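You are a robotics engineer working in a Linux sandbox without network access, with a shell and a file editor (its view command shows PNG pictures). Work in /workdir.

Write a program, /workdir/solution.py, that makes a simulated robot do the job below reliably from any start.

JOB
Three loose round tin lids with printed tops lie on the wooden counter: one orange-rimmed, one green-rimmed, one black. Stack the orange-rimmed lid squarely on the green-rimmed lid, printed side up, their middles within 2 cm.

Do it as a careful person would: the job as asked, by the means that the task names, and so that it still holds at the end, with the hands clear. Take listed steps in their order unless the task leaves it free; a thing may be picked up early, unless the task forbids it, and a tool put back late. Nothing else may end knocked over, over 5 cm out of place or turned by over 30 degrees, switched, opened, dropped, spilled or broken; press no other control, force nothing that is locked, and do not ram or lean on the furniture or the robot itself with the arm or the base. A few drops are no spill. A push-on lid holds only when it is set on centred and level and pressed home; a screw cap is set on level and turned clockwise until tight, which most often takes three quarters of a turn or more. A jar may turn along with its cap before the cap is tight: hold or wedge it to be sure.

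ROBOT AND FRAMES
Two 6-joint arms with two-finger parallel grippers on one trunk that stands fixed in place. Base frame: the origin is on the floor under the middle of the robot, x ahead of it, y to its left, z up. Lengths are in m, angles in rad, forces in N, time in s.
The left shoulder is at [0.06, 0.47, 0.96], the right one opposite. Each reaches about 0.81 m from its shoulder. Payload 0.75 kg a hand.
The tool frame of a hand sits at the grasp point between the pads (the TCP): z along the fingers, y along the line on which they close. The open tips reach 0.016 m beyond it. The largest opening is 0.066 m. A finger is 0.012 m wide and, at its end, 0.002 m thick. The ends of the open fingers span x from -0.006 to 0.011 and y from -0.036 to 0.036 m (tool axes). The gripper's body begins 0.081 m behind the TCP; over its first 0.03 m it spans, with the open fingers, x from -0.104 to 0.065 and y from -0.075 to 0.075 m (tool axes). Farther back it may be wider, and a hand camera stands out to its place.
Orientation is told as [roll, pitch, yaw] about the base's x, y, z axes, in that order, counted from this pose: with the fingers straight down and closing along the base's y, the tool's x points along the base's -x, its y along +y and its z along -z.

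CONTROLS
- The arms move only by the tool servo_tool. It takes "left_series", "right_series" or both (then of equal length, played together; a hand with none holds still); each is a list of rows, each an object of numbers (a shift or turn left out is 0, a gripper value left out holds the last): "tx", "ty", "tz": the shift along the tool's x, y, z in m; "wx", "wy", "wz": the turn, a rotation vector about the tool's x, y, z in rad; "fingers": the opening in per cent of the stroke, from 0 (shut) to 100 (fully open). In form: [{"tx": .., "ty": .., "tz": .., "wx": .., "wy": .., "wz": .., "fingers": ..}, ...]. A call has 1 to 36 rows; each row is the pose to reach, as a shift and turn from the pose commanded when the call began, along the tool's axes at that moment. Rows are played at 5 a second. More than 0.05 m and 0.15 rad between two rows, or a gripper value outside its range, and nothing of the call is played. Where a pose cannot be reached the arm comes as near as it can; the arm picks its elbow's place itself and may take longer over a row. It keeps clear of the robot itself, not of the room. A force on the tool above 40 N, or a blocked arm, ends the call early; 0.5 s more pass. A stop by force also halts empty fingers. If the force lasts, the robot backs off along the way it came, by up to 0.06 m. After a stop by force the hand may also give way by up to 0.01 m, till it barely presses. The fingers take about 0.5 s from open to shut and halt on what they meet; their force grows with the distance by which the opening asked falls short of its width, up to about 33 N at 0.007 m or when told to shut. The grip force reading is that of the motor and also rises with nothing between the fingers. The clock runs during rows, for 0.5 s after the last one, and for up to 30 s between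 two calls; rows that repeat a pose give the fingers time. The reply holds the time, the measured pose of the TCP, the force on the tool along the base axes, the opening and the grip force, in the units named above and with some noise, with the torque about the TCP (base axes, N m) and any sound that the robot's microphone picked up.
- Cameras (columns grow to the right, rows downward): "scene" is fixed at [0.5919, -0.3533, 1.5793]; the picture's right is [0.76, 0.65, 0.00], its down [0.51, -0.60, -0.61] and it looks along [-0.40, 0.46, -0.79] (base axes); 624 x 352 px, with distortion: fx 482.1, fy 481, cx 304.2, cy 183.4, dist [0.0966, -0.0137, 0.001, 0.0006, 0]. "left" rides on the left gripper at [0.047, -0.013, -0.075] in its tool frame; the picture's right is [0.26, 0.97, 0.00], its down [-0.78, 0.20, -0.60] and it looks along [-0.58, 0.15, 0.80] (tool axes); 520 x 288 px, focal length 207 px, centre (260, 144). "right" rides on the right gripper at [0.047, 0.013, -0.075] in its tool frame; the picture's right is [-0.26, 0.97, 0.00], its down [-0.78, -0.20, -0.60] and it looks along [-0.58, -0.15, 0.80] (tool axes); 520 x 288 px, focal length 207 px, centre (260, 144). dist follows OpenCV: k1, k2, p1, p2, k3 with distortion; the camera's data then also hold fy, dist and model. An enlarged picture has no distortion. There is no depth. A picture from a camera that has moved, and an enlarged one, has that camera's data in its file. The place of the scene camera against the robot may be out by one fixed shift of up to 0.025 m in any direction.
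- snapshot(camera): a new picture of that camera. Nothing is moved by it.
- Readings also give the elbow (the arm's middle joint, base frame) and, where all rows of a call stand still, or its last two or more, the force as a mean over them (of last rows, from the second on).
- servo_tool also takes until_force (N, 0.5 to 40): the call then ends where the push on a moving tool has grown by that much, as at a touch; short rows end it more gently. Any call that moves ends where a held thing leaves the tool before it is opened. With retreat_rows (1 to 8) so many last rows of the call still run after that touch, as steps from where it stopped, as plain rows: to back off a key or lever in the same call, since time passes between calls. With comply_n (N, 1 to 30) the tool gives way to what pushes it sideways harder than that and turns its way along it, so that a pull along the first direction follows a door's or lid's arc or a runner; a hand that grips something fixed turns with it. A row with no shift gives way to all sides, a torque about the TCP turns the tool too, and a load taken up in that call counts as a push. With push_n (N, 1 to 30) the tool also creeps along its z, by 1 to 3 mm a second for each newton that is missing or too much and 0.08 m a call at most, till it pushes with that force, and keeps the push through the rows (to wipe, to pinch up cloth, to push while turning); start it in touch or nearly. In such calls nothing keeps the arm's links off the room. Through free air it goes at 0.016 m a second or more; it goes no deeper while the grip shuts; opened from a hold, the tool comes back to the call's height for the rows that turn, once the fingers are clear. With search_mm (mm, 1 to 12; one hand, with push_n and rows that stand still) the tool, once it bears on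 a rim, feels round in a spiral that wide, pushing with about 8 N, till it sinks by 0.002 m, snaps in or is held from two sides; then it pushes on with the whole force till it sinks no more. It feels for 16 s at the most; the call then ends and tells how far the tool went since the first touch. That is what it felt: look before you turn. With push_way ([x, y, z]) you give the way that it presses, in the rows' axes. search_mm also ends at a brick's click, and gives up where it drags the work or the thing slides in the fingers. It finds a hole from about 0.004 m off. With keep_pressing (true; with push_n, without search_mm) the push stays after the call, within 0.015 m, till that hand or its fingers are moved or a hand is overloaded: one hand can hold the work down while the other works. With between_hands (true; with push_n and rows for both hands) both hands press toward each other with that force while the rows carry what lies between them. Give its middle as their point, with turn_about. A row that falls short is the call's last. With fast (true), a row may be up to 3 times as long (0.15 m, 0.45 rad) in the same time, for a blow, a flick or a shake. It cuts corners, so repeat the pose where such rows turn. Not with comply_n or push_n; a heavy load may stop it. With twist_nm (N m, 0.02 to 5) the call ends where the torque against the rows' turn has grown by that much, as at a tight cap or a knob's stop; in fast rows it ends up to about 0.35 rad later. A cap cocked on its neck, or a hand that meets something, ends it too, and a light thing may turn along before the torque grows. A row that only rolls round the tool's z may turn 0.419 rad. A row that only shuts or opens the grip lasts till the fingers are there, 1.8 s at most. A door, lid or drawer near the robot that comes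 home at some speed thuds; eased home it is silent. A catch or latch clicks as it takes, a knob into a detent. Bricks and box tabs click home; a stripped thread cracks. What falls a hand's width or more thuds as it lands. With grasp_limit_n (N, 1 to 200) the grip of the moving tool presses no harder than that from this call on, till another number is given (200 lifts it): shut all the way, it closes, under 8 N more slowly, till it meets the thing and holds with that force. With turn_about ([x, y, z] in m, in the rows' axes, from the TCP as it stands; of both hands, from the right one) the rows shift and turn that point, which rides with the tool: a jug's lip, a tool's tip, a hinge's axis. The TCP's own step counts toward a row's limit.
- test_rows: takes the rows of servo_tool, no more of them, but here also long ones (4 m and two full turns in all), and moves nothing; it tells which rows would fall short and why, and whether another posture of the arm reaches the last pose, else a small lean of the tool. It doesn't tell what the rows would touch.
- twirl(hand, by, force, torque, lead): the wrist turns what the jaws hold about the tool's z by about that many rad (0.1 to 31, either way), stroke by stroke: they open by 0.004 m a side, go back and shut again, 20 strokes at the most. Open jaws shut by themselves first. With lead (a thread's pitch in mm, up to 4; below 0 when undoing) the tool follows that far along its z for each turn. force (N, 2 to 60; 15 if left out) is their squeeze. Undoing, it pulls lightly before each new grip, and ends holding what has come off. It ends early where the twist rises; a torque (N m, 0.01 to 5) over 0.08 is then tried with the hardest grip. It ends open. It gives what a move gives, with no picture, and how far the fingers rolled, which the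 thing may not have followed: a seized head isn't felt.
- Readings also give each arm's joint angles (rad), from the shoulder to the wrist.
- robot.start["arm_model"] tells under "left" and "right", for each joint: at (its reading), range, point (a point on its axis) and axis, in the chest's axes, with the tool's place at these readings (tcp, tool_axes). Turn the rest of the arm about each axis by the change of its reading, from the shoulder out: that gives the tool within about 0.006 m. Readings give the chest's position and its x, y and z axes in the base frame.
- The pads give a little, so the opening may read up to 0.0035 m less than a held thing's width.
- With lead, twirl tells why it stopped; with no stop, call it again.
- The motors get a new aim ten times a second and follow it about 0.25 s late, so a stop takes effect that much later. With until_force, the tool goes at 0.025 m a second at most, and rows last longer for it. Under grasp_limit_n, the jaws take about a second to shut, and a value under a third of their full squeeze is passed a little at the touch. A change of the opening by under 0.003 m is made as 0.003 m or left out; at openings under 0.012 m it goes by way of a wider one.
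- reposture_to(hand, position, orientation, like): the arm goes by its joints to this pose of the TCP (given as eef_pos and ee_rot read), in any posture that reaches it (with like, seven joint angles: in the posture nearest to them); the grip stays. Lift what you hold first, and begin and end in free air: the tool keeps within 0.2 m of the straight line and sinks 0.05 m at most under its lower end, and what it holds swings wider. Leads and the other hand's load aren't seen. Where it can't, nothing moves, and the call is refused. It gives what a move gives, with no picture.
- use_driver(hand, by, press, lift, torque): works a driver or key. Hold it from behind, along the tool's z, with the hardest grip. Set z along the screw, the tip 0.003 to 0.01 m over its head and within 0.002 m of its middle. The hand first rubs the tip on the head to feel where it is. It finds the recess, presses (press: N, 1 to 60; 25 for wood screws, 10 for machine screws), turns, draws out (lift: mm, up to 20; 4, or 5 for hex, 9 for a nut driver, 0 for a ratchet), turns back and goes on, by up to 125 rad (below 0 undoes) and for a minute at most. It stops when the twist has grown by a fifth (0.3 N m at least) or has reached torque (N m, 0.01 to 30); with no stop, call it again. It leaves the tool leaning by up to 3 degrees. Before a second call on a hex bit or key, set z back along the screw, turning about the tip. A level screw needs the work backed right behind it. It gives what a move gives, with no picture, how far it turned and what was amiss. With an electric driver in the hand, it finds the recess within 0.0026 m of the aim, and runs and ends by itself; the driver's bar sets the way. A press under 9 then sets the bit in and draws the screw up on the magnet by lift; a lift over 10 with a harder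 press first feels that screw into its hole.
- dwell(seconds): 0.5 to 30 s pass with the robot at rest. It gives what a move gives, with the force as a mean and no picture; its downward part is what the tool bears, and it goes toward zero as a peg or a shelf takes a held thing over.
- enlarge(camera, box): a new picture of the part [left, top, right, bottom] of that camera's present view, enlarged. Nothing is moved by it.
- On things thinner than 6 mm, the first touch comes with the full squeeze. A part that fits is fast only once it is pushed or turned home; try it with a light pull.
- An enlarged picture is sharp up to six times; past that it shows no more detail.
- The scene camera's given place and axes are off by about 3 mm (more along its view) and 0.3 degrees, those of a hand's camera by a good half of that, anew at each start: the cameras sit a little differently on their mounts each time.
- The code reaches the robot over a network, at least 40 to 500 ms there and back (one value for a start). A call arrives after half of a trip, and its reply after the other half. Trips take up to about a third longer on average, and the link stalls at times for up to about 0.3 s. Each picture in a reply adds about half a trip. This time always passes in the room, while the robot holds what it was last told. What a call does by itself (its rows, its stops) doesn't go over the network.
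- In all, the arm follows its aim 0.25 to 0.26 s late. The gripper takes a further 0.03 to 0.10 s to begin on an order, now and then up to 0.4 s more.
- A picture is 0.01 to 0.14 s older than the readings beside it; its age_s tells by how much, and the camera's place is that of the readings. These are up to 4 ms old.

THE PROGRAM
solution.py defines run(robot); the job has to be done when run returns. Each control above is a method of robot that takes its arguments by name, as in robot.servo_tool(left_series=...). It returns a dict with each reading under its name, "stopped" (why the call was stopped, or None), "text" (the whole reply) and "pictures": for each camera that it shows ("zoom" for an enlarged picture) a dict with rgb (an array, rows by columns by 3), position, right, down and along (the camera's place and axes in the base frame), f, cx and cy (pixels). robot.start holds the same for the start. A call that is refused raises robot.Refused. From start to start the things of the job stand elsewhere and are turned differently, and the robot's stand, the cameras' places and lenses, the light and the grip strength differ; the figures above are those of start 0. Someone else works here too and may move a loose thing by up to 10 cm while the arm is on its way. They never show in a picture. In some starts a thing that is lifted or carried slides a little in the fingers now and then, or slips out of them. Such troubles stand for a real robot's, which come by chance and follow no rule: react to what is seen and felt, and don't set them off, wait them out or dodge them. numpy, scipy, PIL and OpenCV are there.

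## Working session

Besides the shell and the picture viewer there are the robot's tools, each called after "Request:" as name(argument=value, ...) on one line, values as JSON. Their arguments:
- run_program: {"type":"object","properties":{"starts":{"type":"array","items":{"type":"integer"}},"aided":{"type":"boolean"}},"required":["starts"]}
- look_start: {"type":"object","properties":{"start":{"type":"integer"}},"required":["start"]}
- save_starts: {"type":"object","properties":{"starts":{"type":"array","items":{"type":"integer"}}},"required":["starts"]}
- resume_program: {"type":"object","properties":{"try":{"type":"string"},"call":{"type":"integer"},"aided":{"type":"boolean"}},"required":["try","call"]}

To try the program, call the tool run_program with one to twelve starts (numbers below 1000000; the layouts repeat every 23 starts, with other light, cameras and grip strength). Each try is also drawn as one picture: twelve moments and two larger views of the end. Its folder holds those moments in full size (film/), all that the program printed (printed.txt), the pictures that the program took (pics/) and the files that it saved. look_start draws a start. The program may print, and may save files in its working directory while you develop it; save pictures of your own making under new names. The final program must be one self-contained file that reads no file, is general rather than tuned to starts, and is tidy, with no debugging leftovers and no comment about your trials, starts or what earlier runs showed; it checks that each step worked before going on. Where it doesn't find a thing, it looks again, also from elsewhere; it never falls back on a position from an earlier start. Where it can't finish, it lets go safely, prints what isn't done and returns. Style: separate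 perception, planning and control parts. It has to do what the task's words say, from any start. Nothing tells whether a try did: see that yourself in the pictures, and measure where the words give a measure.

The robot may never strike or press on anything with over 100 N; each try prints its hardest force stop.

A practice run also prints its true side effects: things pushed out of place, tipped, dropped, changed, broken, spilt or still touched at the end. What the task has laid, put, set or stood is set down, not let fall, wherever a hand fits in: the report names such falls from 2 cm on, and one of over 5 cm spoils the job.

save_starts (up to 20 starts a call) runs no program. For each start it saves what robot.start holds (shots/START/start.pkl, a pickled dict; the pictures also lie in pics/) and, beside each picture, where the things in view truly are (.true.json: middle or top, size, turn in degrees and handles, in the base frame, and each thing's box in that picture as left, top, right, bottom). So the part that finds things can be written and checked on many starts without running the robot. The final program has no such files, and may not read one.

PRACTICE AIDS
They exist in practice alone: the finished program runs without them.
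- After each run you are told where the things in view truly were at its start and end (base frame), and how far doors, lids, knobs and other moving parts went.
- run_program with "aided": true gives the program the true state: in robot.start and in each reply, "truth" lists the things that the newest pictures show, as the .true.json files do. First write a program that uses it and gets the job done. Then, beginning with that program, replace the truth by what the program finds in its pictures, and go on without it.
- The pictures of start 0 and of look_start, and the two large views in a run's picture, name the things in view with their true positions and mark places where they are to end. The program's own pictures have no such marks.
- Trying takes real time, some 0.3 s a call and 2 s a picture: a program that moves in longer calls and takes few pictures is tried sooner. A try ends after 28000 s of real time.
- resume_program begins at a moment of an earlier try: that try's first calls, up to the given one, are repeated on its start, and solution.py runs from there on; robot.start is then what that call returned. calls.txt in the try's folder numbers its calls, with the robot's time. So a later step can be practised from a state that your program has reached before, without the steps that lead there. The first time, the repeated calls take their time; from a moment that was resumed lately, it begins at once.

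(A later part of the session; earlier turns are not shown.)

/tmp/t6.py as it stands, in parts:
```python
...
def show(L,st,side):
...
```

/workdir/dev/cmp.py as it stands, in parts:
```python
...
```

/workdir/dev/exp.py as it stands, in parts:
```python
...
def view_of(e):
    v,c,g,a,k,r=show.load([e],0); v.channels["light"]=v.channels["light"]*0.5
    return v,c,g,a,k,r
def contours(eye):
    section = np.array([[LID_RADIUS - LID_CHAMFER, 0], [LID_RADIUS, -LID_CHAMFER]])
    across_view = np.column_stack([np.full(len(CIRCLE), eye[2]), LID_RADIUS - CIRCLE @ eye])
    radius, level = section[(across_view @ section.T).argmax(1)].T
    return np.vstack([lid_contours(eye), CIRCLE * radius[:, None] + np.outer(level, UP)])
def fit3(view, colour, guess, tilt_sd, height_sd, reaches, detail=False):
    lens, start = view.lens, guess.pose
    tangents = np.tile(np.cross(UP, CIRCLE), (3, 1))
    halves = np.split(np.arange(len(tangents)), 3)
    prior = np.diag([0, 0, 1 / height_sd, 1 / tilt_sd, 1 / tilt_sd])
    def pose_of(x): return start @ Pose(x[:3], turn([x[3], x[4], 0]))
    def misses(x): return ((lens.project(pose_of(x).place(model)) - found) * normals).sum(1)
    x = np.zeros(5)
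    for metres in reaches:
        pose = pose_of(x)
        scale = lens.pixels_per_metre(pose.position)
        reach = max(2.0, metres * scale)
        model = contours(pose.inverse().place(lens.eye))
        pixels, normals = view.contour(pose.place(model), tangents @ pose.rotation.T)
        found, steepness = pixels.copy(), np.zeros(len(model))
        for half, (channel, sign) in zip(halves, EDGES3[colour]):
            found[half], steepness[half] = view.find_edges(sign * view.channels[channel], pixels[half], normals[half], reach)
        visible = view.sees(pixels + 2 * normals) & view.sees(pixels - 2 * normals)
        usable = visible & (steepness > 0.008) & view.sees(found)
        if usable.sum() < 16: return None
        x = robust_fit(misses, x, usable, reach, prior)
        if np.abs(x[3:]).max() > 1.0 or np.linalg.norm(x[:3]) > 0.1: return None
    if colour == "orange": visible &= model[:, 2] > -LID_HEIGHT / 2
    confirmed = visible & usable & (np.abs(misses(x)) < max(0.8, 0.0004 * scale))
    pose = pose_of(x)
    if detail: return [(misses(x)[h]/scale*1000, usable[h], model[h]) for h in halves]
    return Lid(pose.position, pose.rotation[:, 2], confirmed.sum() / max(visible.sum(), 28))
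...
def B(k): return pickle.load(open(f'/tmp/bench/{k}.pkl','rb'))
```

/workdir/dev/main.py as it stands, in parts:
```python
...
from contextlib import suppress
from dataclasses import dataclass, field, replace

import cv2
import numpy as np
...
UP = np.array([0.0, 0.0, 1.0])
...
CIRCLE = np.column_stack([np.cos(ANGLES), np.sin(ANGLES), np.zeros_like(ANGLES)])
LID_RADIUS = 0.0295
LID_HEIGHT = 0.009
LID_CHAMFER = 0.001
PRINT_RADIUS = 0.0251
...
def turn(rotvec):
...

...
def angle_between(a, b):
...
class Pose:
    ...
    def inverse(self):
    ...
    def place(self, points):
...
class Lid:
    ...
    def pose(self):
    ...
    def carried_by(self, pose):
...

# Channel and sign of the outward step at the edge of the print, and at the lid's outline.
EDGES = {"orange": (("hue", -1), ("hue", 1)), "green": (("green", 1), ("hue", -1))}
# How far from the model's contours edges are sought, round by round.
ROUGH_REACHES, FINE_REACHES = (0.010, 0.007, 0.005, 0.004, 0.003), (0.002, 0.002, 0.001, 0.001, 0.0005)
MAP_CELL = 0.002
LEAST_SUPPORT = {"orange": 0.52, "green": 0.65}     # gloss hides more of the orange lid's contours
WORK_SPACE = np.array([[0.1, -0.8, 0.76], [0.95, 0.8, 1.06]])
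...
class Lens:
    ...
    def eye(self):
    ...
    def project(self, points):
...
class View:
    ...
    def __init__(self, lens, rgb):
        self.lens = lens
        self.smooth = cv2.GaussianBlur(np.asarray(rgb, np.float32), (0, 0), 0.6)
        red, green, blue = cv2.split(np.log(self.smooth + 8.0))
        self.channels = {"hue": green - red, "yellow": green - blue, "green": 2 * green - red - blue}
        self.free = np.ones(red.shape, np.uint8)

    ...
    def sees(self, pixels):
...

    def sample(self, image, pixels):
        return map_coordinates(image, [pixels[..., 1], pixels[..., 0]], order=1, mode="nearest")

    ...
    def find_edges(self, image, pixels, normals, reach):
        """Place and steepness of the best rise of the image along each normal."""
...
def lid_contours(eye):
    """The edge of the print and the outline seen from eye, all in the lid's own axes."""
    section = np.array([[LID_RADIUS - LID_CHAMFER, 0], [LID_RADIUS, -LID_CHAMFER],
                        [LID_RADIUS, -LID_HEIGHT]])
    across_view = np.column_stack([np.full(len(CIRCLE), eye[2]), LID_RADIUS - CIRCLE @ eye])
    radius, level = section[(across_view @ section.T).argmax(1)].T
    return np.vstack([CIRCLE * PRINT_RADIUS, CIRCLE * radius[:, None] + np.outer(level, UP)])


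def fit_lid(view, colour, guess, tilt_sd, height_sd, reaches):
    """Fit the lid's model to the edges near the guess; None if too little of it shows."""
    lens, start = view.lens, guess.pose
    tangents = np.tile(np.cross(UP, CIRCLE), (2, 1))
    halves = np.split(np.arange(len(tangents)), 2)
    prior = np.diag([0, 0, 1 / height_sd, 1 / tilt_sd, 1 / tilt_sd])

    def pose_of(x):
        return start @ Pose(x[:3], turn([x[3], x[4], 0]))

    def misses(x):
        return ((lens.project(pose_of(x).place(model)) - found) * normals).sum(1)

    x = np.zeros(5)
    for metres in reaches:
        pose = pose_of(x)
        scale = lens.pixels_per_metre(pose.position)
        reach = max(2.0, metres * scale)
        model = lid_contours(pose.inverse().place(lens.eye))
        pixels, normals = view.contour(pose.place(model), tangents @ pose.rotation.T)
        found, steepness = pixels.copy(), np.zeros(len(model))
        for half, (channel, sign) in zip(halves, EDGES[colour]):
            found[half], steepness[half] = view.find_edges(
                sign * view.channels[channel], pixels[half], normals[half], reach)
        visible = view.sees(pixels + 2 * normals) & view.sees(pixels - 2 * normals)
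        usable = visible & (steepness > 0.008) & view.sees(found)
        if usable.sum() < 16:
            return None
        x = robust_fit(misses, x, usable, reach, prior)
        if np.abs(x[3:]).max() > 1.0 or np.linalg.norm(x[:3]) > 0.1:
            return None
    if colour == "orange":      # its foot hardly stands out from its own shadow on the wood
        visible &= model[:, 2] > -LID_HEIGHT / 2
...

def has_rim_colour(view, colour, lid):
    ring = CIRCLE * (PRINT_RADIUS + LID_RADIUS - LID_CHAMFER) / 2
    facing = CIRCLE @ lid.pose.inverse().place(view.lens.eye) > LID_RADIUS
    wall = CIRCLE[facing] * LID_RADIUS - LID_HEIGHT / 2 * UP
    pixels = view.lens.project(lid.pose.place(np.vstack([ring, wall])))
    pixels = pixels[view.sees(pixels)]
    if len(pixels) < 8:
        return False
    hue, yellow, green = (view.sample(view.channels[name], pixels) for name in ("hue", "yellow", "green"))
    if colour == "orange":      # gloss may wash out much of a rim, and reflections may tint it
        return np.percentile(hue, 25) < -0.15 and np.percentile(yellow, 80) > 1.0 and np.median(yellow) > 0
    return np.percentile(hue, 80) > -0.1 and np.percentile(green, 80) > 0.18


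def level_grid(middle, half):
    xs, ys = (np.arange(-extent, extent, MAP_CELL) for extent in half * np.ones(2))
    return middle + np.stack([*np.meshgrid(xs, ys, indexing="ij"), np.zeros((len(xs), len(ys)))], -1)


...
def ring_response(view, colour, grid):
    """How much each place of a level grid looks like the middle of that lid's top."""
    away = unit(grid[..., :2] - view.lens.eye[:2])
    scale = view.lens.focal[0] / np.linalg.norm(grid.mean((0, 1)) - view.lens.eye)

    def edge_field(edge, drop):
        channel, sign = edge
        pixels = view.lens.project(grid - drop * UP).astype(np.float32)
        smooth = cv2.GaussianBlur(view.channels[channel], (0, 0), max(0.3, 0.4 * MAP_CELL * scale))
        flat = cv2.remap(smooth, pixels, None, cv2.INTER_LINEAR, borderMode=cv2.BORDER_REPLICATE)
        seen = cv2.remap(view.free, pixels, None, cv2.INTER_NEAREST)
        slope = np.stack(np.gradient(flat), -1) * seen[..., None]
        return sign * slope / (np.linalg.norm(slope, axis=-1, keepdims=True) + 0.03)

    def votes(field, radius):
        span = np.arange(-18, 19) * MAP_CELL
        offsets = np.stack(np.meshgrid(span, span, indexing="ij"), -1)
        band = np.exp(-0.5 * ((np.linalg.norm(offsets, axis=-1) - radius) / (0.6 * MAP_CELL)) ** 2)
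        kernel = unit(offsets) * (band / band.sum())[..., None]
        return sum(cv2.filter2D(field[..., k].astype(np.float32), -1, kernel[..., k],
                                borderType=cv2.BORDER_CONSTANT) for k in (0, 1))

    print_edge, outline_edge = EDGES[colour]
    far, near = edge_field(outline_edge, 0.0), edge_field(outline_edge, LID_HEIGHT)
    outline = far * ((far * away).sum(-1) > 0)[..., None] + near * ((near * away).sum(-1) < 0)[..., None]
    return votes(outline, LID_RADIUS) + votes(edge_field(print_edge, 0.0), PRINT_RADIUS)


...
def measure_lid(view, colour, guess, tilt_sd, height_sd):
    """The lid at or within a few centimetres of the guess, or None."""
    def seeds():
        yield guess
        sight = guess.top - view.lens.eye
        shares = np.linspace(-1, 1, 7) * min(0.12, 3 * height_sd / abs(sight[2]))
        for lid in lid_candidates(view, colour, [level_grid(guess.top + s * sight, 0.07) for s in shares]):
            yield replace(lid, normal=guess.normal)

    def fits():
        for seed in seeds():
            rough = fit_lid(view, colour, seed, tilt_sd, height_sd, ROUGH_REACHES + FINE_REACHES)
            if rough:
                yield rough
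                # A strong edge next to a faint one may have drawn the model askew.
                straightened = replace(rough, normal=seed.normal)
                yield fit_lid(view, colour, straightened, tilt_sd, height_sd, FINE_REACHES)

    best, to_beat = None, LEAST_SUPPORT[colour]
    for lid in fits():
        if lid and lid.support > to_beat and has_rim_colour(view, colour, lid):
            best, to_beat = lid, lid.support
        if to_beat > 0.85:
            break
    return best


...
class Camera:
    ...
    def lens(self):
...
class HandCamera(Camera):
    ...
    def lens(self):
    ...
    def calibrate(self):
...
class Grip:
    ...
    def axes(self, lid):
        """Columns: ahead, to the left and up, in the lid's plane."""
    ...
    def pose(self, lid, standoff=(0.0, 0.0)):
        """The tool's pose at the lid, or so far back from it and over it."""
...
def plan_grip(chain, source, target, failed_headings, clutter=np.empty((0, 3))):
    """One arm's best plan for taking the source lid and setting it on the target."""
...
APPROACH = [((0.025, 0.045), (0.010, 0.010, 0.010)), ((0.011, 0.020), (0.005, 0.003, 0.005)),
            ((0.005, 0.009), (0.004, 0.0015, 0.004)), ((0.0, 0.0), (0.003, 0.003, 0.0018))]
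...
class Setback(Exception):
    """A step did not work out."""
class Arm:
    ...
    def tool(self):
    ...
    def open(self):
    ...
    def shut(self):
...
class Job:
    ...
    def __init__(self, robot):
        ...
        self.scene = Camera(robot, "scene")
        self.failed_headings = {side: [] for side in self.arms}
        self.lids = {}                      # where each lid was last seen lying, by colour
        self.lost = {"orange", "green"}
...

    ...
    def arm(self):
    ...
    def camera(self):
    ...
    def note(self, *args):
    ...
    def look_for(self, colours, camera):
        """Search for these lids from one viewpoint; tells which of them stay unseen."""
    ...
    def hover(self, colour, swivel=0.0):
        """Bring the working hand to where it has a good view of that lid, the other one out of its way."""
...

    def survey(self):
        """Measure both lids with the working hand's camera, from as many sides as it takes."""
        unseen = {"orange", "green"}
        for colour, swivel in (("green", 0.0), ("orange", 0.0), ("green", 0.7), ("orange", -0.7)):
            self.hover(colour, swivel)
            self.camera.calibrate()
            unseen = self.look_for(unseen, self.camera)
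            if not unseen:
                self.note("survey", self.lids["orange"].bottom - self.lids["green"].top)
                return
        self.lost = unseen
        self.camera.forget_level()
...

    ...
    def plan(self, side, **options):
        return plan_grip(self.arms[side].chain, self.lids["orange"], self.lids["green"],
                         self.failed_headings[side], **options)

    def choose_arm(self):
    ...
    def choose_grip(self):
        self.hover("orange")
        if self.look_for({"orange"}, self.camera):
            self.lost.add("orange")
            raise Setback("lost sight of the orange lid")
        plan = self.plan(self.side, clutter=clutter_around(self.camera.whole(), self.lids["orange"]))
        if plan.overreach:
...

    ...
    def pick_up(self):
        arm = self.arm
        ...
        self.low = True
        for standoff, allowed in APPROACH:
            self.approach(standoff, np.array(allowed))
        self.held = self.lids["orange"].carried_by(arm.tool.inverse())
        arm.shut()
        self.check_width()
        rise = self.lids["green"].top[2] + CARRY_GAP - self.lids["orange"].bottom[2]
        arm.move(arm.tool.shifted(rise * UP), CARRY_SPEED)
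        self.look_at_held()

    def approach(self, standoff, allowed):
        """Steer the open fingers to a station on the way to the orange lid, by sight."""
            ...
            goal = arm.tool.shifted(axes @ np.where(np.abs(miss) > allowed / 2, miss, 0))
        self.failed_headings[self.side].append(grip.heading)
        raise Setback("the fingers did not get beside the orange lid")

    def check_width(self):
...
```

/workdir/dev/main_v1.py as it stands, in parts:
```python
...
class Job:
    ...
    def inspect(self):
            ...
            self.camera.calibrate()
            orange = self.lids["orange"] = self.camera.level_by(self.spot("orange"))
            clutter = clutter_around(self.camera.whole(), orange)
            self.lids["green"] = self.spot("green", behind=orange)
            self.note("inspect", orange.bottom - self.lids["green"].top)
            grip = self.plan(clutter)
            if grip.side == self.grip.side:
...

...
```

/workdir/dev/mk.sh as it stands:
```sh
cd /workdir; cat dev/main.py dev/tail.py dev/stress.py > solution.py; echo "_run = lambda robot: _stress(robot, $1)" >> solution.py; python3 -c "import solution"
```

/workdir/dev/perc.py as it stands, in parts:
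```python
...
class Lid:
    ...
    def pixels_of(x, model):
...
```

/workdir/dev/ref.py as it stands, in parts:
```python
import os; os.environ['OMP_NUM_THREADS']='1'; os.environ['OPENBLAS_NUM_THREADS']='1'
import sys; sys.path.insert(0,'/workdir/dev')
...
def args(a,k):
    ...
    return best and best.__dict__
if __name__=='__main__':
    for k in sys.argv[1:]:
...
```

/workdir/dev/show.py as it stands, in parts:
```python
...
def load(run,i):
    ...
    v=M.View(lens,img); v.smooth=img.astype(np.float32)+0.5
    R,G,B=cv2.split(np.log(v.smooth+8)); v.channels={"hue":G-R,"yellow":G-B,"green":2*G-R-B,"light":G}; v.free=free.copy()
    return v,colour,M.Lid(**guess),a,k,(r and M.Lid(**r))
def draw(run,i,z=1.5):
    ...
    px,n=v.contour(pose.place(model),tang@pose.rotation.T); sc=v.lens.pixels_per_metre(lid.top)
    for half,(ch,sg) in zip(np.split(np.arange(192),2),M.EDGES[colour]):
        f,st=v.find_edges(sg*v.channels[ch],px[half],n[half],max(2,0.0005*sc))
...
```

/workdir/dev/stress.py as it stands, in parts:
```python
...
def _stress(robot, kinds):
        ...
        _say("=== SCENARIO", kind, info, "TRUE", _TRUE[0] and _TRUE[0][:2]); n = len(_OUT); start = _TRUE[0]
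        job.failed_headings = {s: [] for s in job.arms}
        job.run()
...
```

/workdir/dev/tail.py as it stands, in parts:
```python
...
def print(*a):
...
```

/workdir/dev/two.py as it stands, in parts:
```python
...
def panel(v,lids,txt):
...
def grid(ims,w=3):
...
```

```bash
cd /workdir && python3 dev/ref.py hard none easy green neg gnone && python3 dev/cmp.py
```

```text
hard 48.25448822975159 [  0   0   0   1   3   1  14 100  56   2]
none 27.26445508003235 [39  0  2 17 14  6  6 29  3  2]
easy 49.75145697593689 [  0   0   0   0   0   0   0  11 118  93]
green 22.48775577545166 [ 0  0  0  0  0  0  9  4 28 81]
neg 49.47847080230713 [191   0   5  12   1   0   0   0   0   0]
gnone 46.971211671829224 [60  6 18 37 48 11  9  1  2  3]
hard pcts [0.7  1.26 5.44 6.98] >2mm 25
   65.6 010_start121 138 old 0.65 new 0.75
   20.6 012_start213 63 old 0.67 new 0.39
   10.9 009_start112 52 old 0.69 new 0.96
   7.4 015_start225 58 old 0.55 new 0.71
   7.0 015_start225 57 old 0.61 new 0.77
   7.0 015_start225 65 old 0.66 new 0.77
   6.9 015_start225 66 old 0.64 new 0.8
   6.8 009_start113 116 old 0.59 new 0.69
   6.6 009_start113 110 old 0.53 new 0.44
   6.5 015_start225 67 old 0.64 new 0.78
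   6.2 015_start224 176 old 0.76 new 0.84
   6.1 015_start224 175 old 0.75 new 0.83
   6.1 009_start114 67 old 0.69 new 0.8
   6.0 009_start114 64 old 0.75 new 0.79
   5.7 009_start114 66 old 0.69 new 0.81
   5.7 009_start114 65 old 0.73 new 0.81
   5.5 009_start115 175 old 0.74 new 0.85
   5.5 010_start120 197 old 0.74 new 0.97
   5.4 009_start115 176 old 0.76 new 0.83
   4.9 014_start223 60 old 0.76 new 0.83
   4.8 014_start223 62 old 0.79 new 0.82
   4.6 014_start223 61 old 0.77 new 0.83
   4.5 015_start224 66 old 0.54 new 0.75
   4.2 009_start113 102 old 0.52 new 0.41
   2.9 010_start121 89 old 0.76 new 0.86
easy pcts [0.17 0.48 0.81 2.84] >2mm 9
   7.3 014_start219 54 old 1.00 new 0.91
   4.5 011_start202 0 old 0.92 new 0.92
   4.0 008_start101 0 old 0.93 new 0.88
   3.9 008_start109 0 old 0.96 new 0.95
   3.8 009_start114 0 old 0.97 new 0.93
   3.6 011_start205 0 old 0.96 new 0.91
   3.4 013_start216 0 old 0.97 new 0.96
   2.5 010_start112 101 old 0.82 new 0.75
   2.5 012_start212 189 old 0.97 new 0.99
green pcts [0.17 0.39 1.05 4.78] >2mm 7
   9.7 009_start112 67 old 0.68 new 0.71
   8.2 009_start112 154 old 0.65 new 0.83
   7.0 014_start222 35 old 0.79 new 1.0
   5.7 009_start112 108 old 0.71 new 0.89
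   4.2 015_start224 41 old 0.93 new 0.98
   3.1 009_start112 118 old 0.77 new 0.66
   2.2 015_start225 133 old 1.00 new 1.0
```

```bash
cd /workdir && diff dev/main.py dev/main_v3.py && ls -la /tmp/bench && cat > /tmp/t3.py <<'E'
import sys; sys.path.insert(0,'/workdir/dev')
from exp import *
from ref import args
import collections
# scale bias of each contour on the well-fitted views: new fit minus old fit, along the line of sight, in per cent of the distance
st=collections.defaultdict(list)
for k in ('easy','green'):
  for (n,i,e),r in zip(B(k),B(k+'_ref')):
    v,c,g,a,kk,o=view_of(e)
    if o.support<0.88 or not r: continue
    s=o.top-v.lens.eye; d=np.linalg.norm(s); kind='scene' if d>0.6 else 'far' if d>0.25 else 'mid' if d>0.15 else 'close'
    st[c,kind].append([(r['top']-o.top)@s/d*1000, np.degrees(angle_between(r['normal'],o.normal))])
for k in sorted(st): a=np.array(st[k]); print(k,len(a),'depth mm',np.percentile(a[:,0],[10,50,90]).round(2),'tilt deg',np.percentile(a[:,1],[50,90]).round(2))
E
python3 /tmp/t3.py
```

```text
total 636572
drwxr-xr-x 2 agent agent      4096 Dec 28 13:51 .
drwxrwxrwt 5 root  root       4096 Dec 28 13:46 ..
-rw-r--r-- 1 agent agent 135931782 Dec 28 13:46 easy.pkl
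-rw-r--r-- 1 agent agent     38468 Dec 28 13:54 easy_ref.pkl
-rw-r--r-- 1 agent agent 119694682 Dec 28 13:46 gnone.pkl
-rw-r--r-- 1 agent agent     24377 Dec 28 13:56 gnone_ref.pkl
-rw-r--r-- 1 agent agent  75386610 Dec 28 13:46 green.pkl
-rw-r--r-- 1 agent agent     21425 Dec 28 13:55 green_ref.pkl
-rw-r--r-- 1 agent agent 106186360 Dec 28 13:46 hard.pkl
-rw-r--r-- 1 agent agent     30700 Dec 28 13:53 hard_ref.pkl
-rw-r--r-- 1 agent agent 143719990 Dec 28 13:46 neg.pkl
-rw-r--r-- 1 agent agent      4348 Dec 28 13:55 neg_ref.pkl
-rw-r--r-- 1 agent agent  70766201 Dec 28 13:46 none.pkl
-rw-r--r-- 1 agent agent     14214 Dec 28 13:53 none_ref.pkl
('green', 'close') 23 depth mm [-0.13 -0.05  0.09] tilt deg [0.09 0.32]
('green', 'far') 1 depth mm [4.24 4.24 4.24] tilt deg [0.08 0.08]
('green', 'mid') 43 depth mm [-0.29  0.06  0.31] tilt deg [0.07 0.21]
('green', 'scene') 7 depth mm [-0.95  0.07  0.36] tilt deg [0.1  0.35]
('orange', 'close') 123 depth mm [-0.04  0.06  0.21] tilt deg [0.09 0.19]
('orange', 'far') 10 depth mm [0.36 0.61 1.79] tilt deg [0.21 0.33]
('orange', 'mid') 54 depth mm [0.17 0.46 0.87] tilt deg [0.17 0.34]
('orange', 'scene') 10 depth mm [0.51 3.52 4.01] tilt deg [0.19 0.41]
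```

```bash
cd /workdir && python3 - <<'E'
s=open('dev/main.py').read()
def rep(a,b):
    global s
    assert s.count(a)==1,(s.count(a),a); s=s.replace(a,b)
rep('''# Channel and sign of the outward step at the edge of the print, and at the lid's outline.
EDGES = {"orange": (("hue", -1), ("hue", 1)), "green": (("green", 1), ("hue", -1))}
''','''# Channel and sign of the outward step at the edge of the print, the edge of the top and the lid's outline.
EDGES = {"orange": (("hue", -1), ("light", -1), ("hue", 1)),
         "green": (("green", 1), ("light", -1), ("hue", -1))}
''')
rep('''        self.channels = {"hue": green - red, "yellow": green - blue, "green": 2 * green - red - blue}
''','''        self.channels = {"hue": green - red, "yellow": green - blue, "green": 2 * green - red - blue,
                         "light": green / 2}
''')
rep('''    """The edge of the print and the outline seen from eye, all in the lid's own axes."""
    section = np.array([[LID_RADIUS - LID_CHAMFER, 0], [LID_RADIUS, -LID_CHAMFER],
                        [LID_RADIUS, -LID_HEIGHT]])
    across_view = np.column_stack([np.full(len(CIRCLE), eye[2]), LID_RADIUS - CIRCLE @ eye])
    radius, level = section[(across_view @ section.T).argmax(1)].T
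    return np.vstack([CIRCLE * PRINT_RADIUS, CIRCLE * radius[:, None] + np.outer(level, UP)])
''','''    """The edge of the print, the edge of the top and the outline seen from eye, in the lid's own axes."""
    def outermost(corners):
        radius, level = corners[(across_view @ corners.T).argmax(1)].T
        return CIRCLE * radius[:, None] + np.outer(level, UP)

    section = np.array([[LID_RADIUS - LID_CHAMFER, 0], [LID_RADIUS, -LID_CHAMFER],
                        [LID_RADIUS, -LID_HEIGHT]])
    across_view = np.column_stack([np.full(len(CIRCLE), eye[2]), LID_RADIUS - CIRCLE @ eye])
    return np.vstack([CIRCLE * PRINT_RADIUS, outermost(section[:2]), outermost(section)])
''')
rep('''    tangents = np.tile(np.cross(UP, CIRCLE), (2, 1))
    halves = np.split(np.arange(len(tangents)), 2)
''','''    tangents = np.tile(np.cross(UP, CIRCLE), (3, 1))
    parts = np.split(np.arange(len(tangents)), 3)
''')
rep('''        for half, (channel, sign) in zip(halves, EDGES[colour]):
            found[half], steepness[half] = view.find_edges(
                sign * view.channels[channel], pixels[half], normals[half], reach)
''','''        for part, (channel, sign) in zip(parts, EDGES[colour]):
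            found[part], steepness[part] = view.find_edges(
                sign * view.channels[channel], pixels[part], normals[part], reach)
''')
rep("    print_edge, outline_edge = EDGES[colour]\n","    print_edge, _, outline_edge = EDGES[colour]\n")
open('dev/main.py','w').write(s)
s=open('dev/show.py').read()
s=s.replace('"light":G}','"light":G/2}').replace("(2,1))","(3,1))").replace("np.arange(192),2","np.arange(288),3")
open('dev/show.py','w').write(s)
s=open('dev/exp.py').read()
s=s.replace('; v.channels["light"]=v.channels["light"]*0.5','').replace("np.vstack([lid_contours(eye), CIRCLE * radius","np.vstack([OLD.lid_contours(eye), CIRCLE * radius")
open('dev/exp.py','w').write(s)
E
cat > dev/bench.py <<'E'
import os; os.environ['OMP_NUM_THREADS']='1'; os.environ['OPENBLAS_NUM_THREADS']='1'
import sys; sys.path.insert(0,'/workdir/dev')
from exp import *
from ref import args
from multiprocessing import Pool
cv2.setNumThreads(1)
def one(item):
    n,i,e=item; v,c,g,a,k,r=view_of(e); t=time.process_time()
    l=M.measure_lid(v,c,g,*args(a,k)); return l and l.__dict__, time.process_time()-t
if __name__=='__main__':
  for k in sys.argv[1:] or ('hard','easy','none','neg','green','gnone'):
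    S=B(k); R=B(k+'_ref')
    with Pool(2) as p: O=p.map(one,S,chunksize=4)
    pickle.dump([o for o,t in O],open(f'/tmp/bench/{k}_new.pkl','wb'))
    bad=[]; found=0
    for (n,i,e),r,(o,t) in zip(S,R,O):
        found+=bool(o); name=f"{n.replace('start','')}:{i}"
        if o and r and np.linalg.norm(o['top']-r['top'])>0.002: bad.append('%s off %.1f (%.2f vs %.2f)'%(name,1000*np.linalg.norm(o['top']-r['top']),o['support'],r['support']))
        elif not o and r and r['support']>0.62: bad.append('%s missed (%.2f)'%(name,r['support']))
        elif o and not r: bad.append('%s extra (%.2f)'%(name,o['support']))
    print(k,'found',found,'of',len(S),'support',np.percentile([o['support'] for o,t in O if o] or [0],[0,5,25,50]).round(2),'time %.2f'%np.mean([t for o,t in O])); print('    '+'\n    '.join(bad))
E
python3 dev/bench.py
```

```text
hard found 170 of 177 support [0.57 0.65 0.74 0.77] time 0.22
    009_112:52 off 3.7 (0.59 vs 0.96)
    009_112:156 off 7.0 (0.58 vs 0.63)
    009_113:94 missed (0.76)
    009_113:116 missed (0.69)
    014_223:59 off 4.8 (0.64 vs 0.88)
    014_223:61 off 4.8 (0.68 vs 0.83)
    014_223:62 off 4.9 (0.68 vs 0.82)
    015_224:66 missed (0.75)
    015_225:58 off 6.2 (0.57 vs 0.71)
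easy found 221 of 222 support [0.71 0.8  0.85 0.88] time 0.10
    014_219:54 missed (0.91)
none found 35 of 118 support [0.55 0.62 0.7  0.74] time 0.23
    009_113:121 missed (0.62)
    009_113:124 missed (0.74)
    015_225:92 missed (0.72)
    015_225:101 missed (0.90)
    015_225:148 off 3.5 (0.62 vs 0.73)
    015_225:167 missed (0.73)
    015_225:191 off 2.2 (0.69 vs 0.74)
neg found 0 of 209 support [0. 0. 0. 0.] time 0.23
    
green found 117 of 122 support [0.68 0.7  0.86 0.95] time 0.08
    009_112:67 missed (0.71)
    009_112:118 missed (0.66)
    009_112:124 missed (0.65)
    009_112:154 off 8.5 (0.71 vs 0.83)
    009_112:171 missed (0.68)
    014_222:35 off 7.1 (0.82 vs 1.00)
    015_224:41 off 3.1 (0.98 vs 0.98)
    015_225:133 off 2.7 (1.00 vs 1.00)
    015_226:179 missed (0.80)
gnone found 8 of 195 support [0.65 0.66 0.68 0.74] time 0.22
    009_112:89 missed (0.65)
    009_112:149 missed (0.63)
    009_112:230 missed (0.63)
    009_112:300 off 4.1 (0.76 vs 0.89)
    009_112:322 off 7.8 (0.81 vs 0.87)
    010_116:91 off 9.8 (0.71 vs 0.91)
    015_225:161 off 4.7 (0.65 vs 0.67)
    015_225:165 missed (0.64)
```

```bash
cd /workdir && python3 - <<'E'
s=open('dev/main.py').read()
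def rep(a,b):
    global s
    assert s.count(a)==1,(s.count(a),a); s=s.replace(a,b)
rep('''    def fits():
        for seed in seeds():
            rough = fit_lid(view, colour, seed, tilt_sd, height_sd, ROUGH_REACHES + FINE_REACHES)
            if rough:
                yield rough
                # A strong edge next to a faint one may have drawn the model askew.
                straightened = replace(rough, normal=seed.normal)
                yield fit_lid(view, colour, straightened, tilt_sd, height_sd, FINE_REACHES)
''','''    def fit(seed, reach):
        return fit_lid(view, colour, seed, tilt_sd, height_sd, REACHES[REACHES <= reach])

    def fits():
        yield fit(guess, 0.002)
        for seed in seeds():
            rough = fit(seed, 0.010)
            if rough:
                yield rough
                # A strong edge next to a faint one may have drawn the model askew, or made it too large.
                yield fit(replace(rough, normal=seed.normal), 0.002)
                yield fit(Lid(rough.top + 0.08 * (rough.top - view.lens.eye), seed.normal), 0.004)
''')
rep('''ROUGH_REACHES, FINE_REACHES = (0.010, 0.007, 0.005, 0.004, 0.003), (0.002, 0.002, 0.001, 0.001, 0.0005)
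''','''REACHES = np.array([0.010, 0.007, 0.005, 0.004, 0.003, 0.002, 0.002, 0.001, 0.001, 0.0005])
''')
open('dev/main.py','w').write(s)
s=open('dev/exp.py').read()
s=s.replace("TOP_R =","ROUGH_REACHES, FINE_REACHES = OLD.ROUGH_REACHES, OLD.FINE_REACHES\nTOP_R =",1)
open('dev/exp.py','w').write(s)
E
python3 dev/bench.py
```

```text
hard found 170 of 177 support [0.58 0.67 0.75 0.77] time 0.30
    009_112:52 off 3.7 (0.59 vs 0.96)
    009_112:156 off 7.0 (0.58 vs 0.63)
    009_113:94 missed (0.76)
    009_113:116 missed (0.69)
    015_224:66 missed (0.75)
easy found 222 of 222 support [0.71 0.8  0.85 0.88] time 0.11
    
none found 39 of 118 support [0.55 0.61 0.71 0.73] time 0.31
    009_113:124 missed (0.74)
    015_225:101 off 16.2 (0.89 vs 0.90)
    015_225:191 off 2.2 (0.69 vs 0.74)
neg found 0 of 209 support [0. 0. 0. 0.] time 0.31
    
green found 118 of 122 support [0.68 0.7  0.86 0.95] time 0.09
    009_112:67 missed (0.71)
    009_112:118 missed (0.66)
    009_112:124 missed (0.65)
    009_112:154 off 8.5 (0.71 vs 0.83)
    009_112:171 missed (0.68)
    014_222:35 off 7.1 (0.82 vs 1.00)
    015_224:41 off 3.1 (0.98 vs 0.98)
    015_225:133 off 2.7 (1.00 vs 1.00)
gnone found 8 of 195 support [0.65 0.66 0.68 0.79] time 0.32
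    009_112:89 missed (0.65)
    009_112:149 missed (0.63)
    009_112:230 missed (0.63)
    009_112:300 off 4.1 (0.76 vs 0.89)
    009_112:322 off 7.8 (0.81 vs 0.87)
    015_225:161 off 4.7 (0.65 vs 0.67)
    015_225:165 missed (0.64)
```

```bash
cd /workdir && cat > dev/three.py <<'E'
import sys; sys.path.insert(0,'/workdir/dev')
from two import *
want=[tuple(a.split(':')) for a in sys.argv[1:]]; ims=[]
for k in ('hard','easy','green','none','neg','gnone'):
    for (n,i,e),r,w in zip(B(k),B(k+'_ref'),B(k+'_new')):
        if (n.replace('start',''),str(i)) in want:
            v,c,g,a,kk,o=view_of(e); r=r and Lid(**r); w=w and Lid(**w)
            ims.append(panel(v,[w,r],f'{n} {i} {c} now(red) {w and round(w.support,2)} ref {r and round(r.support,2)}'))
grid(ims)
E
python3 dev/three.py 009_113:94 015_224:66 009_113:124 015_225:101 015_225:191 009_112:154 014_222:35 009_112:300 009_112:322 015_225:161 015_225:133 009_112:67; python3 - <<'E'
import sys; sys.path.insert(0,'/workdir/dev')
from exp import *
for k in ('none','gnone'):
    print(k,[(n.replace('start','')+':'+str(i),round(w['support'],2)) for (n,i,e),w in zip(B(k),B(k+'_new')) if w])
print([(n.replace('start','')+':'+str(i)) for (n,i,e),w in zip(B('hard'),B('hard_new')) if not w])
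E
```

```text
none [('008_107:6', np.float64(0.82)), ('009_113:103', np.float64(0.67)), ('009_113:104', np.float64(0.7)), ('009_113:112', np.float64(0.55)), ('009_113:113', np.float64(0.63)), ('009_113:121', np.float64(0.61)), ('009_113:122', np.float64(0.66)), ('009_113:128', np.float64(0.61)), ('009_114:152', np.float64(0.83)), ('010_116:67', np.float64(0.73)), ('015_225:70', np.float64(0.76)), ('015_225:80', np.float64(0.71)), ('015_225:81', np.float64(0.71)), ('015_225:86', np.float64(0.76)), ('015_225:87', np.float64(0.75)), ('015_225:91', np.float64(0.71)), ('015_225:92', np.float64(0.72)), ('015_225:97', np.float64(0.79)), ('015_225:98', np.float64(0.78)), ('015_225:101', np.float64(0.89)), ('015_225:113', np.float64(0.76)), ('015_225:114', np.float64(0.71)), ('015_225:123', np.float64(0.76)), ('015_225:124', np.float64(0.7)), ('015_225:135', np.float64(0.76)), ('015_225:136', np.float64(0.76)), ('015_225:148', np.float64(0.72)), ('015_225:166', np.float64(0.74)), ('015_225:167', np.float64(0.73)), ('015_225:171', np.float64(0.77)), ('015_225:172', np.float64(0.73)), ('015_225:176', np.float64(0.76)), ('015_225:177', np.float64(0.72)), ('015_225:183', np.float64(0.76)), ('015_225:184', np.float64(0.7)), ('015_225:190', np.float64(0.74)), ('015_225:191', np.float64(0.69)), ('015_226:46', np.float64(1.0)), ('015_226:49', np.float64(0.93))]
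gnone [('008_106:25', np.float64(0.93)), ('008_107:15', np.float64(1.0)), ('009_112:133', np.float64(0.69)), ('009_112:300', np.float64(0.76)), ('009_112:322', np.float64(0.81)), ('010_116:91', np.float64(0.91)), ('015_225:159', np.float64(0.66)), ('015_225:161', np.float64(0.65))]
['009_113:94', '009_113:102', '009_113:108', '009_113:110', '009_113:116', '012_213:63', '015_224:66']
```

View /tmp/a.png

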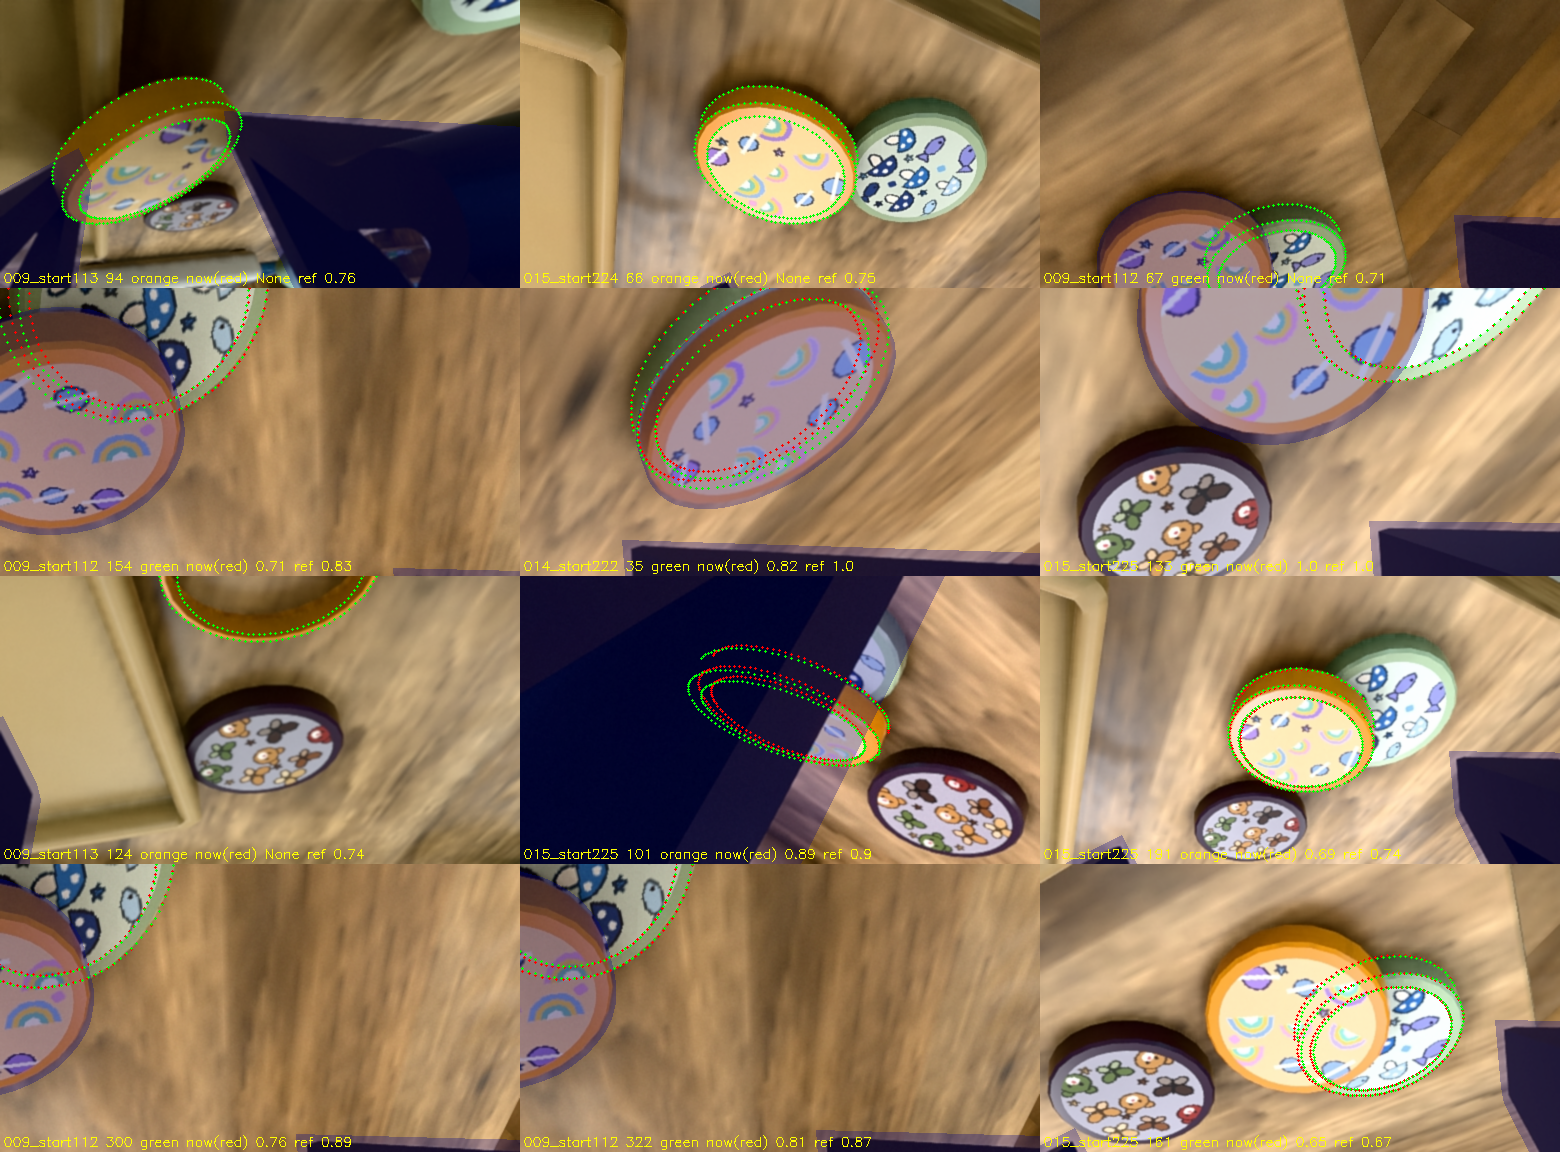

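```bash
cd /workdir && cat > /tmp/t4.py <<'E'
import sys; sys.path.insert(0,'/workdir/dev')
from exp import *
rows=[]
for k in ('hard','easy','none'):
    for (n,i,e),w in zip(B(k),B(k+'_new')):
        if not w: continue
        v,c,g,a,kk,o=view_of(e); l=Lid(**w)
        face=np.vstack([CIRCLE*r*PRINT_RADIUS for r in np.linspace(0.1,0.9,9)])
        px=v.lens.project(l.pose.place(face)); px=px[v.sees(px)]
        if len(px)<8: rows.append((0,0,0,n,i,len(px))); continue
        h=v.sample(v.channels['hue'],px); y=v.sample(v.channels['yellow'],px)
        rows.append((np.percentile(h,98)-np.median(h), np.median(y)-np.percentile(y,2), np.mean((h>np.median(h)+0.1)&(y<np.median(y)-0.15)), n,i,len(px), round(l.support,2), round(np.linalg.norm(l.top-v.lens.eye),2)))
for j in (0,2):
  print('sorted by',j)
  for r in sorted(rows,key=lambda r:r[j])[:26]: print('  %.2f %.2f %.3f'%r[:3],*r[3:])
E
python3 /tmp/t4.py
```

```text
sorted by 0
  0.00 0.00 0.000 015_start225 101 0
  0.00 0.00 0.000 015_start226 46 0
  0.00 0.00 0.000 015_start226 49 0
  0.03 0.09 0.000 009_start113 103 864 0.67 0.22
  0.03 0.09 0.000 009_start113 112 864 0.55 0.23
  0.03 0.08 0.000 009_start113 128 864 0.61 0.23
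  0.03 0.09 0.000 009_start113 113 864 0.63 0.23
  0.03 0.09 0.000 009_start113 104 864 0.7 0.22
  0.03 0.09 0.000 009_start113 121 864 0.61 0.23
  0.03 0.09 0.000 009_start113 122 864 0.66 0.23
  0.14 0.24 0.031 010_start120 204 864 0.63 0.1
  0.15 0.34 0.029 015_start226 105 864 0.79 0.29
  0.16 0.27 0.050 010_start120 158 864 0.75 0.11
  0.17 0.35 0.030 015_start226 148 864 0.81 0.29
  0.17 0.38 0.038 015_start226 182 864 0.78 0.23
  0.17 0.36 0.041 015_start226 8 864 0.76 0.22
  0.17 0.34 0.036 015_start225 92 864 0.72 0.23
  0.17 0.33 0.044 015_start225 49 864 0.82 0.36
  0.18 0.28 0.041 010_start121 131 864 0.77 0.1
  0.18 0.35 0.038 015_start225 167 864 0.73 0.22
  0.18 0.41 0.044 015_start226 107 864 0.75 0.23
  0.18 0.40 0.047 015_start226 150 864 0.76 0.22
  0.19 0.34 0.042 015_start225 4 864 0.75 0.31
  0.19 0.32 0.045 010_start112 129 864 0.67 0.1
  0.19 0.41 0.053 015_start226 56 864 0.77 0.38
  0.19 0.34 0.039 015_start225 6 864 0.78 0.31
sorted by 2
  0.03 0.09 0.000 009_start113 103 864 0.67 0.22
  0.03 0.09 0.000 009_start113 104 864 0.7 0.22
  0.03 0.09 0.000 009_start113 112 864 0.55 0.23
  0.03 0.09 0.000 009_start113 113 864 0.63 0.23
  0.03 0.09 0.000 009_start113 121 864 0.61 0.23
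  0.03 0.09 0.000 009_start113 122 864 0.66 0.23
  0.03 0.08 0.000 009_start113 128 864 0.61 0.23
  0.00 0.00 0.000 015_start225 101 0
  0.00 0.00 0.000 015_start226 46 0
  0.00 0.00 0.000 015_start226 49 0
  0.15 0.34 0.029 015_start226 105 864 0.79 0.29
  0.17 0.35 0.030 015_start226 148 864 0.81 0.29
  0.14 0.24 0.031 010_start120 204 864 0.63 0.1
  0.17 0.34 0.036 015_start225 92 864 0.72 0.23
  0.17 0.38 0.038 015_start226 182 864 0.78 0.23
  0.18 0.35 0.038 015_start225 167 864 0.73 0.22
  0.19 0.34 0.039 015_start225 6 864 0.78 0.31
  0.18 0.28 0.041 010_start121 131 864 0.77 0.1
  0.17 0.36 0.041 015_start226 8 864 0.76 0.22
  0.20 0.34 0.042 008_start110 6 864 0.8 0.32
  0.19 0.34 0.042 015_start225 4 864 0.75 0.31
  0.18 0.41 0.044 015_start226 107 864 0.75 0.23
  0.17 0.33 0.044 015_start225 49 864 0.82 0.36
  0.19 0.32 0.045 010_start112 129 864 0.67 0.1
  0.20 0.33 0.047 010_start116 147 864 0.66 0.1
  0.20 0.37 0.047 015_start225 17 864 0.79 0.22
```

```bash
cd /workdir && python3 - <<'E'
s=open('dev/main.py').read()
def rep(a,b):
    global s
    assert s.count(a)==1,(s.count(a),a); s=s.replace(a,b)
rep('''def has_rim_colour(view, colour, lid):
    ring = CIRCLE * (PRINT_RADIUS + LID_RADIUS - LID_CHAMFER) / 2
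    facing = CIRCLE @ lid.pose.inverse().place(view.lens.eye) > LID_RADIUS
    wall = CIRCLE[facing] * LID_RADIUS - LID_HEIGHT / 2 * UP
    pixels = view.lens.project(lid.pose.place(np.vstack([ring, wall])))
    pixels = pixels[view.sees(pixels)]
    if len(pixels) < 8:
''','''def has_rim_colour(view, colour, lid):
    ring = CIRCLE * (PRINT_RADIUS + LID_RADIUS - LID_CHAMFER) / 2
    facing = CIRCLE @ lid.pose.inverse().place(view.lens.eye) > LID_RADIUS
    wall = CIRCLE[facing] * LID_RADIUS - LID_HEIGHT / 2 * UP
    pixels = view.pixels_of(lid.pose.place(np.vstack([ring, wall])))
    if len(pixels) < 8:
''')
rep('''def level_grid(middle, half):''','''def shows_print(view, lid):
    """Whether the lid's face has spots of other colours, which its underside lacks."""
    face = np.vstack([CIRCLE * radius for radius in np.linspace(0.1, 0.9, 9) * PRINT_RADIUS])
    hue = view.sample(view.channels["hue"], view.pixels_of(lid.pose.place(face)))
    return len(hue) > 0 and np.percentile(hue, 98) > np.median(hue) + 0.07


def level_grid(middle, half):''')
rep('''    def sample(self, image, pixels):''','''    def pixels_of(self, points):
        """Where the picture shows these points, leaving out the hidden ones."""
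        pixels = self.lens.project(points)
        return pixels[self.sees(pixels)]

    def sample(self, image, pixels):''')
rep('''        if lid and lid.support > to_beat and has_rim_colour(view, colour, lid):
            best, to_beat = lid, lid.support
''','''        if lid and lid.support > to_beat and has_rim_colour(view, colour, lid):
            if colour == "green" or shows_print(view, lid):     # the green one's may be covered
                best, to_beat = lid, lid.support
''')
rep('''            yield replace(lid, normal=guess.normal)

''','''            yield replace(lid, normal=guess.normal)
        if not best:
            for side in CIRCLE[::len(CIRCLE) // 6]:
                yield replace(guess, normal=turn(2 * tilt_sd * side) @ guess.normal)

''')
open('dev/main.py','w').write(s)
E
python3 dev/bench.py
```

```text
hard found 171 of 177 support [0.58 0.67 0.74 0.77] time 0.30
    009_112:52 off 3.7 (0.59 vs 0.96)
    009_112:156 off 7.0 (0.58 vs 0.63)
    009_113:94 missed (0.76)
    009_113:116 missed (0.69)
easy found 222 of 222 support [0.71 0.8  0.85 0.88] time 0.09
    
none found 32 of 118 support [0.57 0.62 0.71 0.73] time 0.57
    009_113:103 missed (0.67)
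    009_113:104 missed (0.70)
    009_113:112 missed (0.65)
    009_113:113 missed (0.63)
    009_113:121 missed (0.62)
    009_113:122 missed (0.67)
    009_113:124 missed (0.74)
    009_113:128 missed (0.62)
    015_225:101 missed (0.90)
    015_225:154 off 13.9 (0.62 vs 0.58)
    015_225:191 off 2.2 (0.69 vs 0.74)
    015_226:46 off 6.6 (0.57 vs 1.00)
    015_226:49 off 24.5 (0.62 vs 0.93)
neg found 0 of 209 support [0. 0. 0. 0.] time 0.70
    
green found 118 of 122 support [0.68 0.7  0.86 0.95] time 0.11
    009_112:67 missed (0.71)
    009_112:118 missed (0.66)
    009_112:124 missed (0.65)
    009_112:154 off 8.5 (0.71 vs 0.83)
    009_112:171 missed (0.68)
    014_222:35 off 7.1 (0.82 vs 1.00)
    015_224:41 off 3.1 (0.98 vs 0.98)
    015_225:133 off 2.7 (1.00 vs 1.00)
gnone found 9 of 195 support [0.65 0.66 0.69 0.76] time 0.67
    009_112:89 off 22.7 (0.74 vs 0.65)
    009_112:149 missed (0.63)
    009_112:230 missed (0.63)
    009_112:300 off 4.1 (0.76 vs 0.89)
    009_112:322 off 7.8 (0.81 vs 0.87)
    015_225:161 off 4.7 (0.65 vs 0.67)
    015_225:165 missed (0.64)
```

```bash
cd /workdir && python3 - <<'E'
s=open('dev/main.py').read()
def rep(a,b):
    global s
    assert s.count(a)==1,(s.count(a),a); s=s.replace(a,b)
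rep('''        if not best:
            for side in CIRCLE[::len(CIRCLE) // 6]:
                yield replace(guess, normal=turn(2 * tilt_sd * side) @ guess.normal)
''','')
rep('"orange": 0.52,','"orange": 0.55,')
rep('''        self.failed_headings = {side: [] for side in self.arms}
''','''        self.failures = []                  # side, heading and the lid's place of each pick that failed
''')
rep('''    def survey(self):
        """Measure both lids with the working hand's camera, from as many sides as it takes."""
        unseen = {"orange", "green"}
        for colour, swivel in (("green", 0.0), ("orange", 0.0), ("green", 0.7), ("orange", -0.7)):
            self.hover(colour, swivel)
            self.camera.calibrate()
            unseen = self.look_for(unseen, self.camera)
            if not unseen:
                self.note("survey", self.lids["orange"].bottom - self.lids["green"].top)
                return
''','''    def survey(self, colours=("green", "orange")):
        """Measure these lids with the working hand's camera, from as many sides as it takes."""
        unseen = set(colours)
        for swivel, colour in product((0.0, 0.7, -0.7), colours):
            self.hover(colour, swivel)
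            self.camera.calibrate()
            unseen = self.look_for(unseen, self.camera)
            if not unseen:
                self.note("survey", self.lids["orange"].bottom - self.lids["green"].top)
                return
''')
rep("from dataclasses import dataclass, field, replace\n","from dataclasses import dataclass, field, replace\nfrom itertools import product\n")
rep('''        return plan_grip(self.arms[side].chain, self.lids["orange"], self.lids["green"],
                         self.failed_headings[side], **options)
''','''        orange = self.lids["orange"]
        failed_headings = [heading for failed_side, heading, place in self.failures
                           if failed_side == side and np.linalg.norm(place - orange.top) < 0.02]
        return plan_grip(self.arms[side].chain, orange, self.lids["green"], failed_headings, **options)
''')
rep('''        self.hover("orange")
        if self.look_for({"orange"}, self.camera):
            self.lost.add("orange")
            raise Setback("lost sight of the orange lid")
''','''        self.survey(["orange"])
''')
rep('''        for standoff, allowed in APPROACH:
            self.approach(standoff, np.array(allowed))
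        self.held = self.lids["orange"].carried_by(arm.tool.inverse())
        arm.shut()
        self.check_width()
''','''        try:
            for standoff, allowed in APPROACH:
                self.approach(standoff, np.array(allowed))
            self.held = self.lids["orange"].carried_by(arm.tool.inverse())
            arm.shut()
            self.check_width()
        except Setback:
            self.failures.append((self.side, self.grip.heading, self.lids["orange"].top))
            raise
''')
rep('''        self.failed_headings[self.side].append(grip.heading)
''','')
open('dev/main.py','w').write(s)
s=open('dev/stress.py').read()
s=s.replace("job.failed_headings = {s: [] for s in job.arms}","job.failures = []")
open('dev/stress.py','w').write(s)
E
grep -n "failed_headings\|_REACHES" dev/main.py dev/tail.py dev/stress.py; cat dev/mk.sh; cat dev/final.sh; cat dev/sum.sh; python3 dev/bench.py hard easy none neg | grep found
```

```text
dev/main.py:639:def plan_grip(chain, source, target, failed_headings, clutter=np.empty((0, 3))):
dev/main.py:645:        repeats = sum(max(1 - abs(heading - grip.heading) / 0.8, 0) for heading in failed_headings)
dev/main.py:888:        failed_headings = [heading for failed_side, heading, place in self.failures
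dev/main.py:890:        return plan_grip(self.arms[side].chain, orange, self.lids["green"], failed_headings, **options)
cd /workdir; cat dev/main.py dev/tail.py dev/stress.py > solution.py; echo "_run = lambda robot: _stress(robot, $1)" >> solution.py; python3 -c "import solution"
cd /workdir && python3 - <<'PY'
import re
s = open('dev/main.py').read()
s = s.replace("    def note(self, *args):\n        pass\n\n", "")
s = re.sub(r"^ *self\.note\(.*\)\n", "", s, flags=re.M)
assert "note" not in s
open('solution.py', 'w').write(s)
PY
python3 -c "import solution"
for r in runs/$1_*; do echo "${r#runs/} | $(grep -E 'width . 0.0[0-5]' $r/trace.txt | awk '{printf "%s ",$3}')| app $(grep -c 'NOTE approach' $r/trace.txt) set $(grep -c 'NOTE set' $r/trace.txt) none $(grep -c 'measure.*None' $r/trace.txt) minsup $(grep -o 'sup .*' $r/trace.txt | sort | head -1 | cut -c5-) mount $(grep -c 'mount None' $r/trace.txt) | $(grep 'NOTE survey' $r/trace.txt | tail -1 | cut -c15-) $(grep -E 'STOPPED|Setback' $r/trace.txt | cut -c1-90| tr '\n' ';')"; done
hard found 170 of 177 support [0.58 0.67 0.75 0.77] time 0.31
easy found 222 of 222 support [0.71 0.8  0.85 0.88] time 0.11
none found 29 of 118 support [0.69 0.7  0.72 0.74] time 0.31
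neg found 0 of 209 support [0. 0. 0. 0.] time 0.30
```

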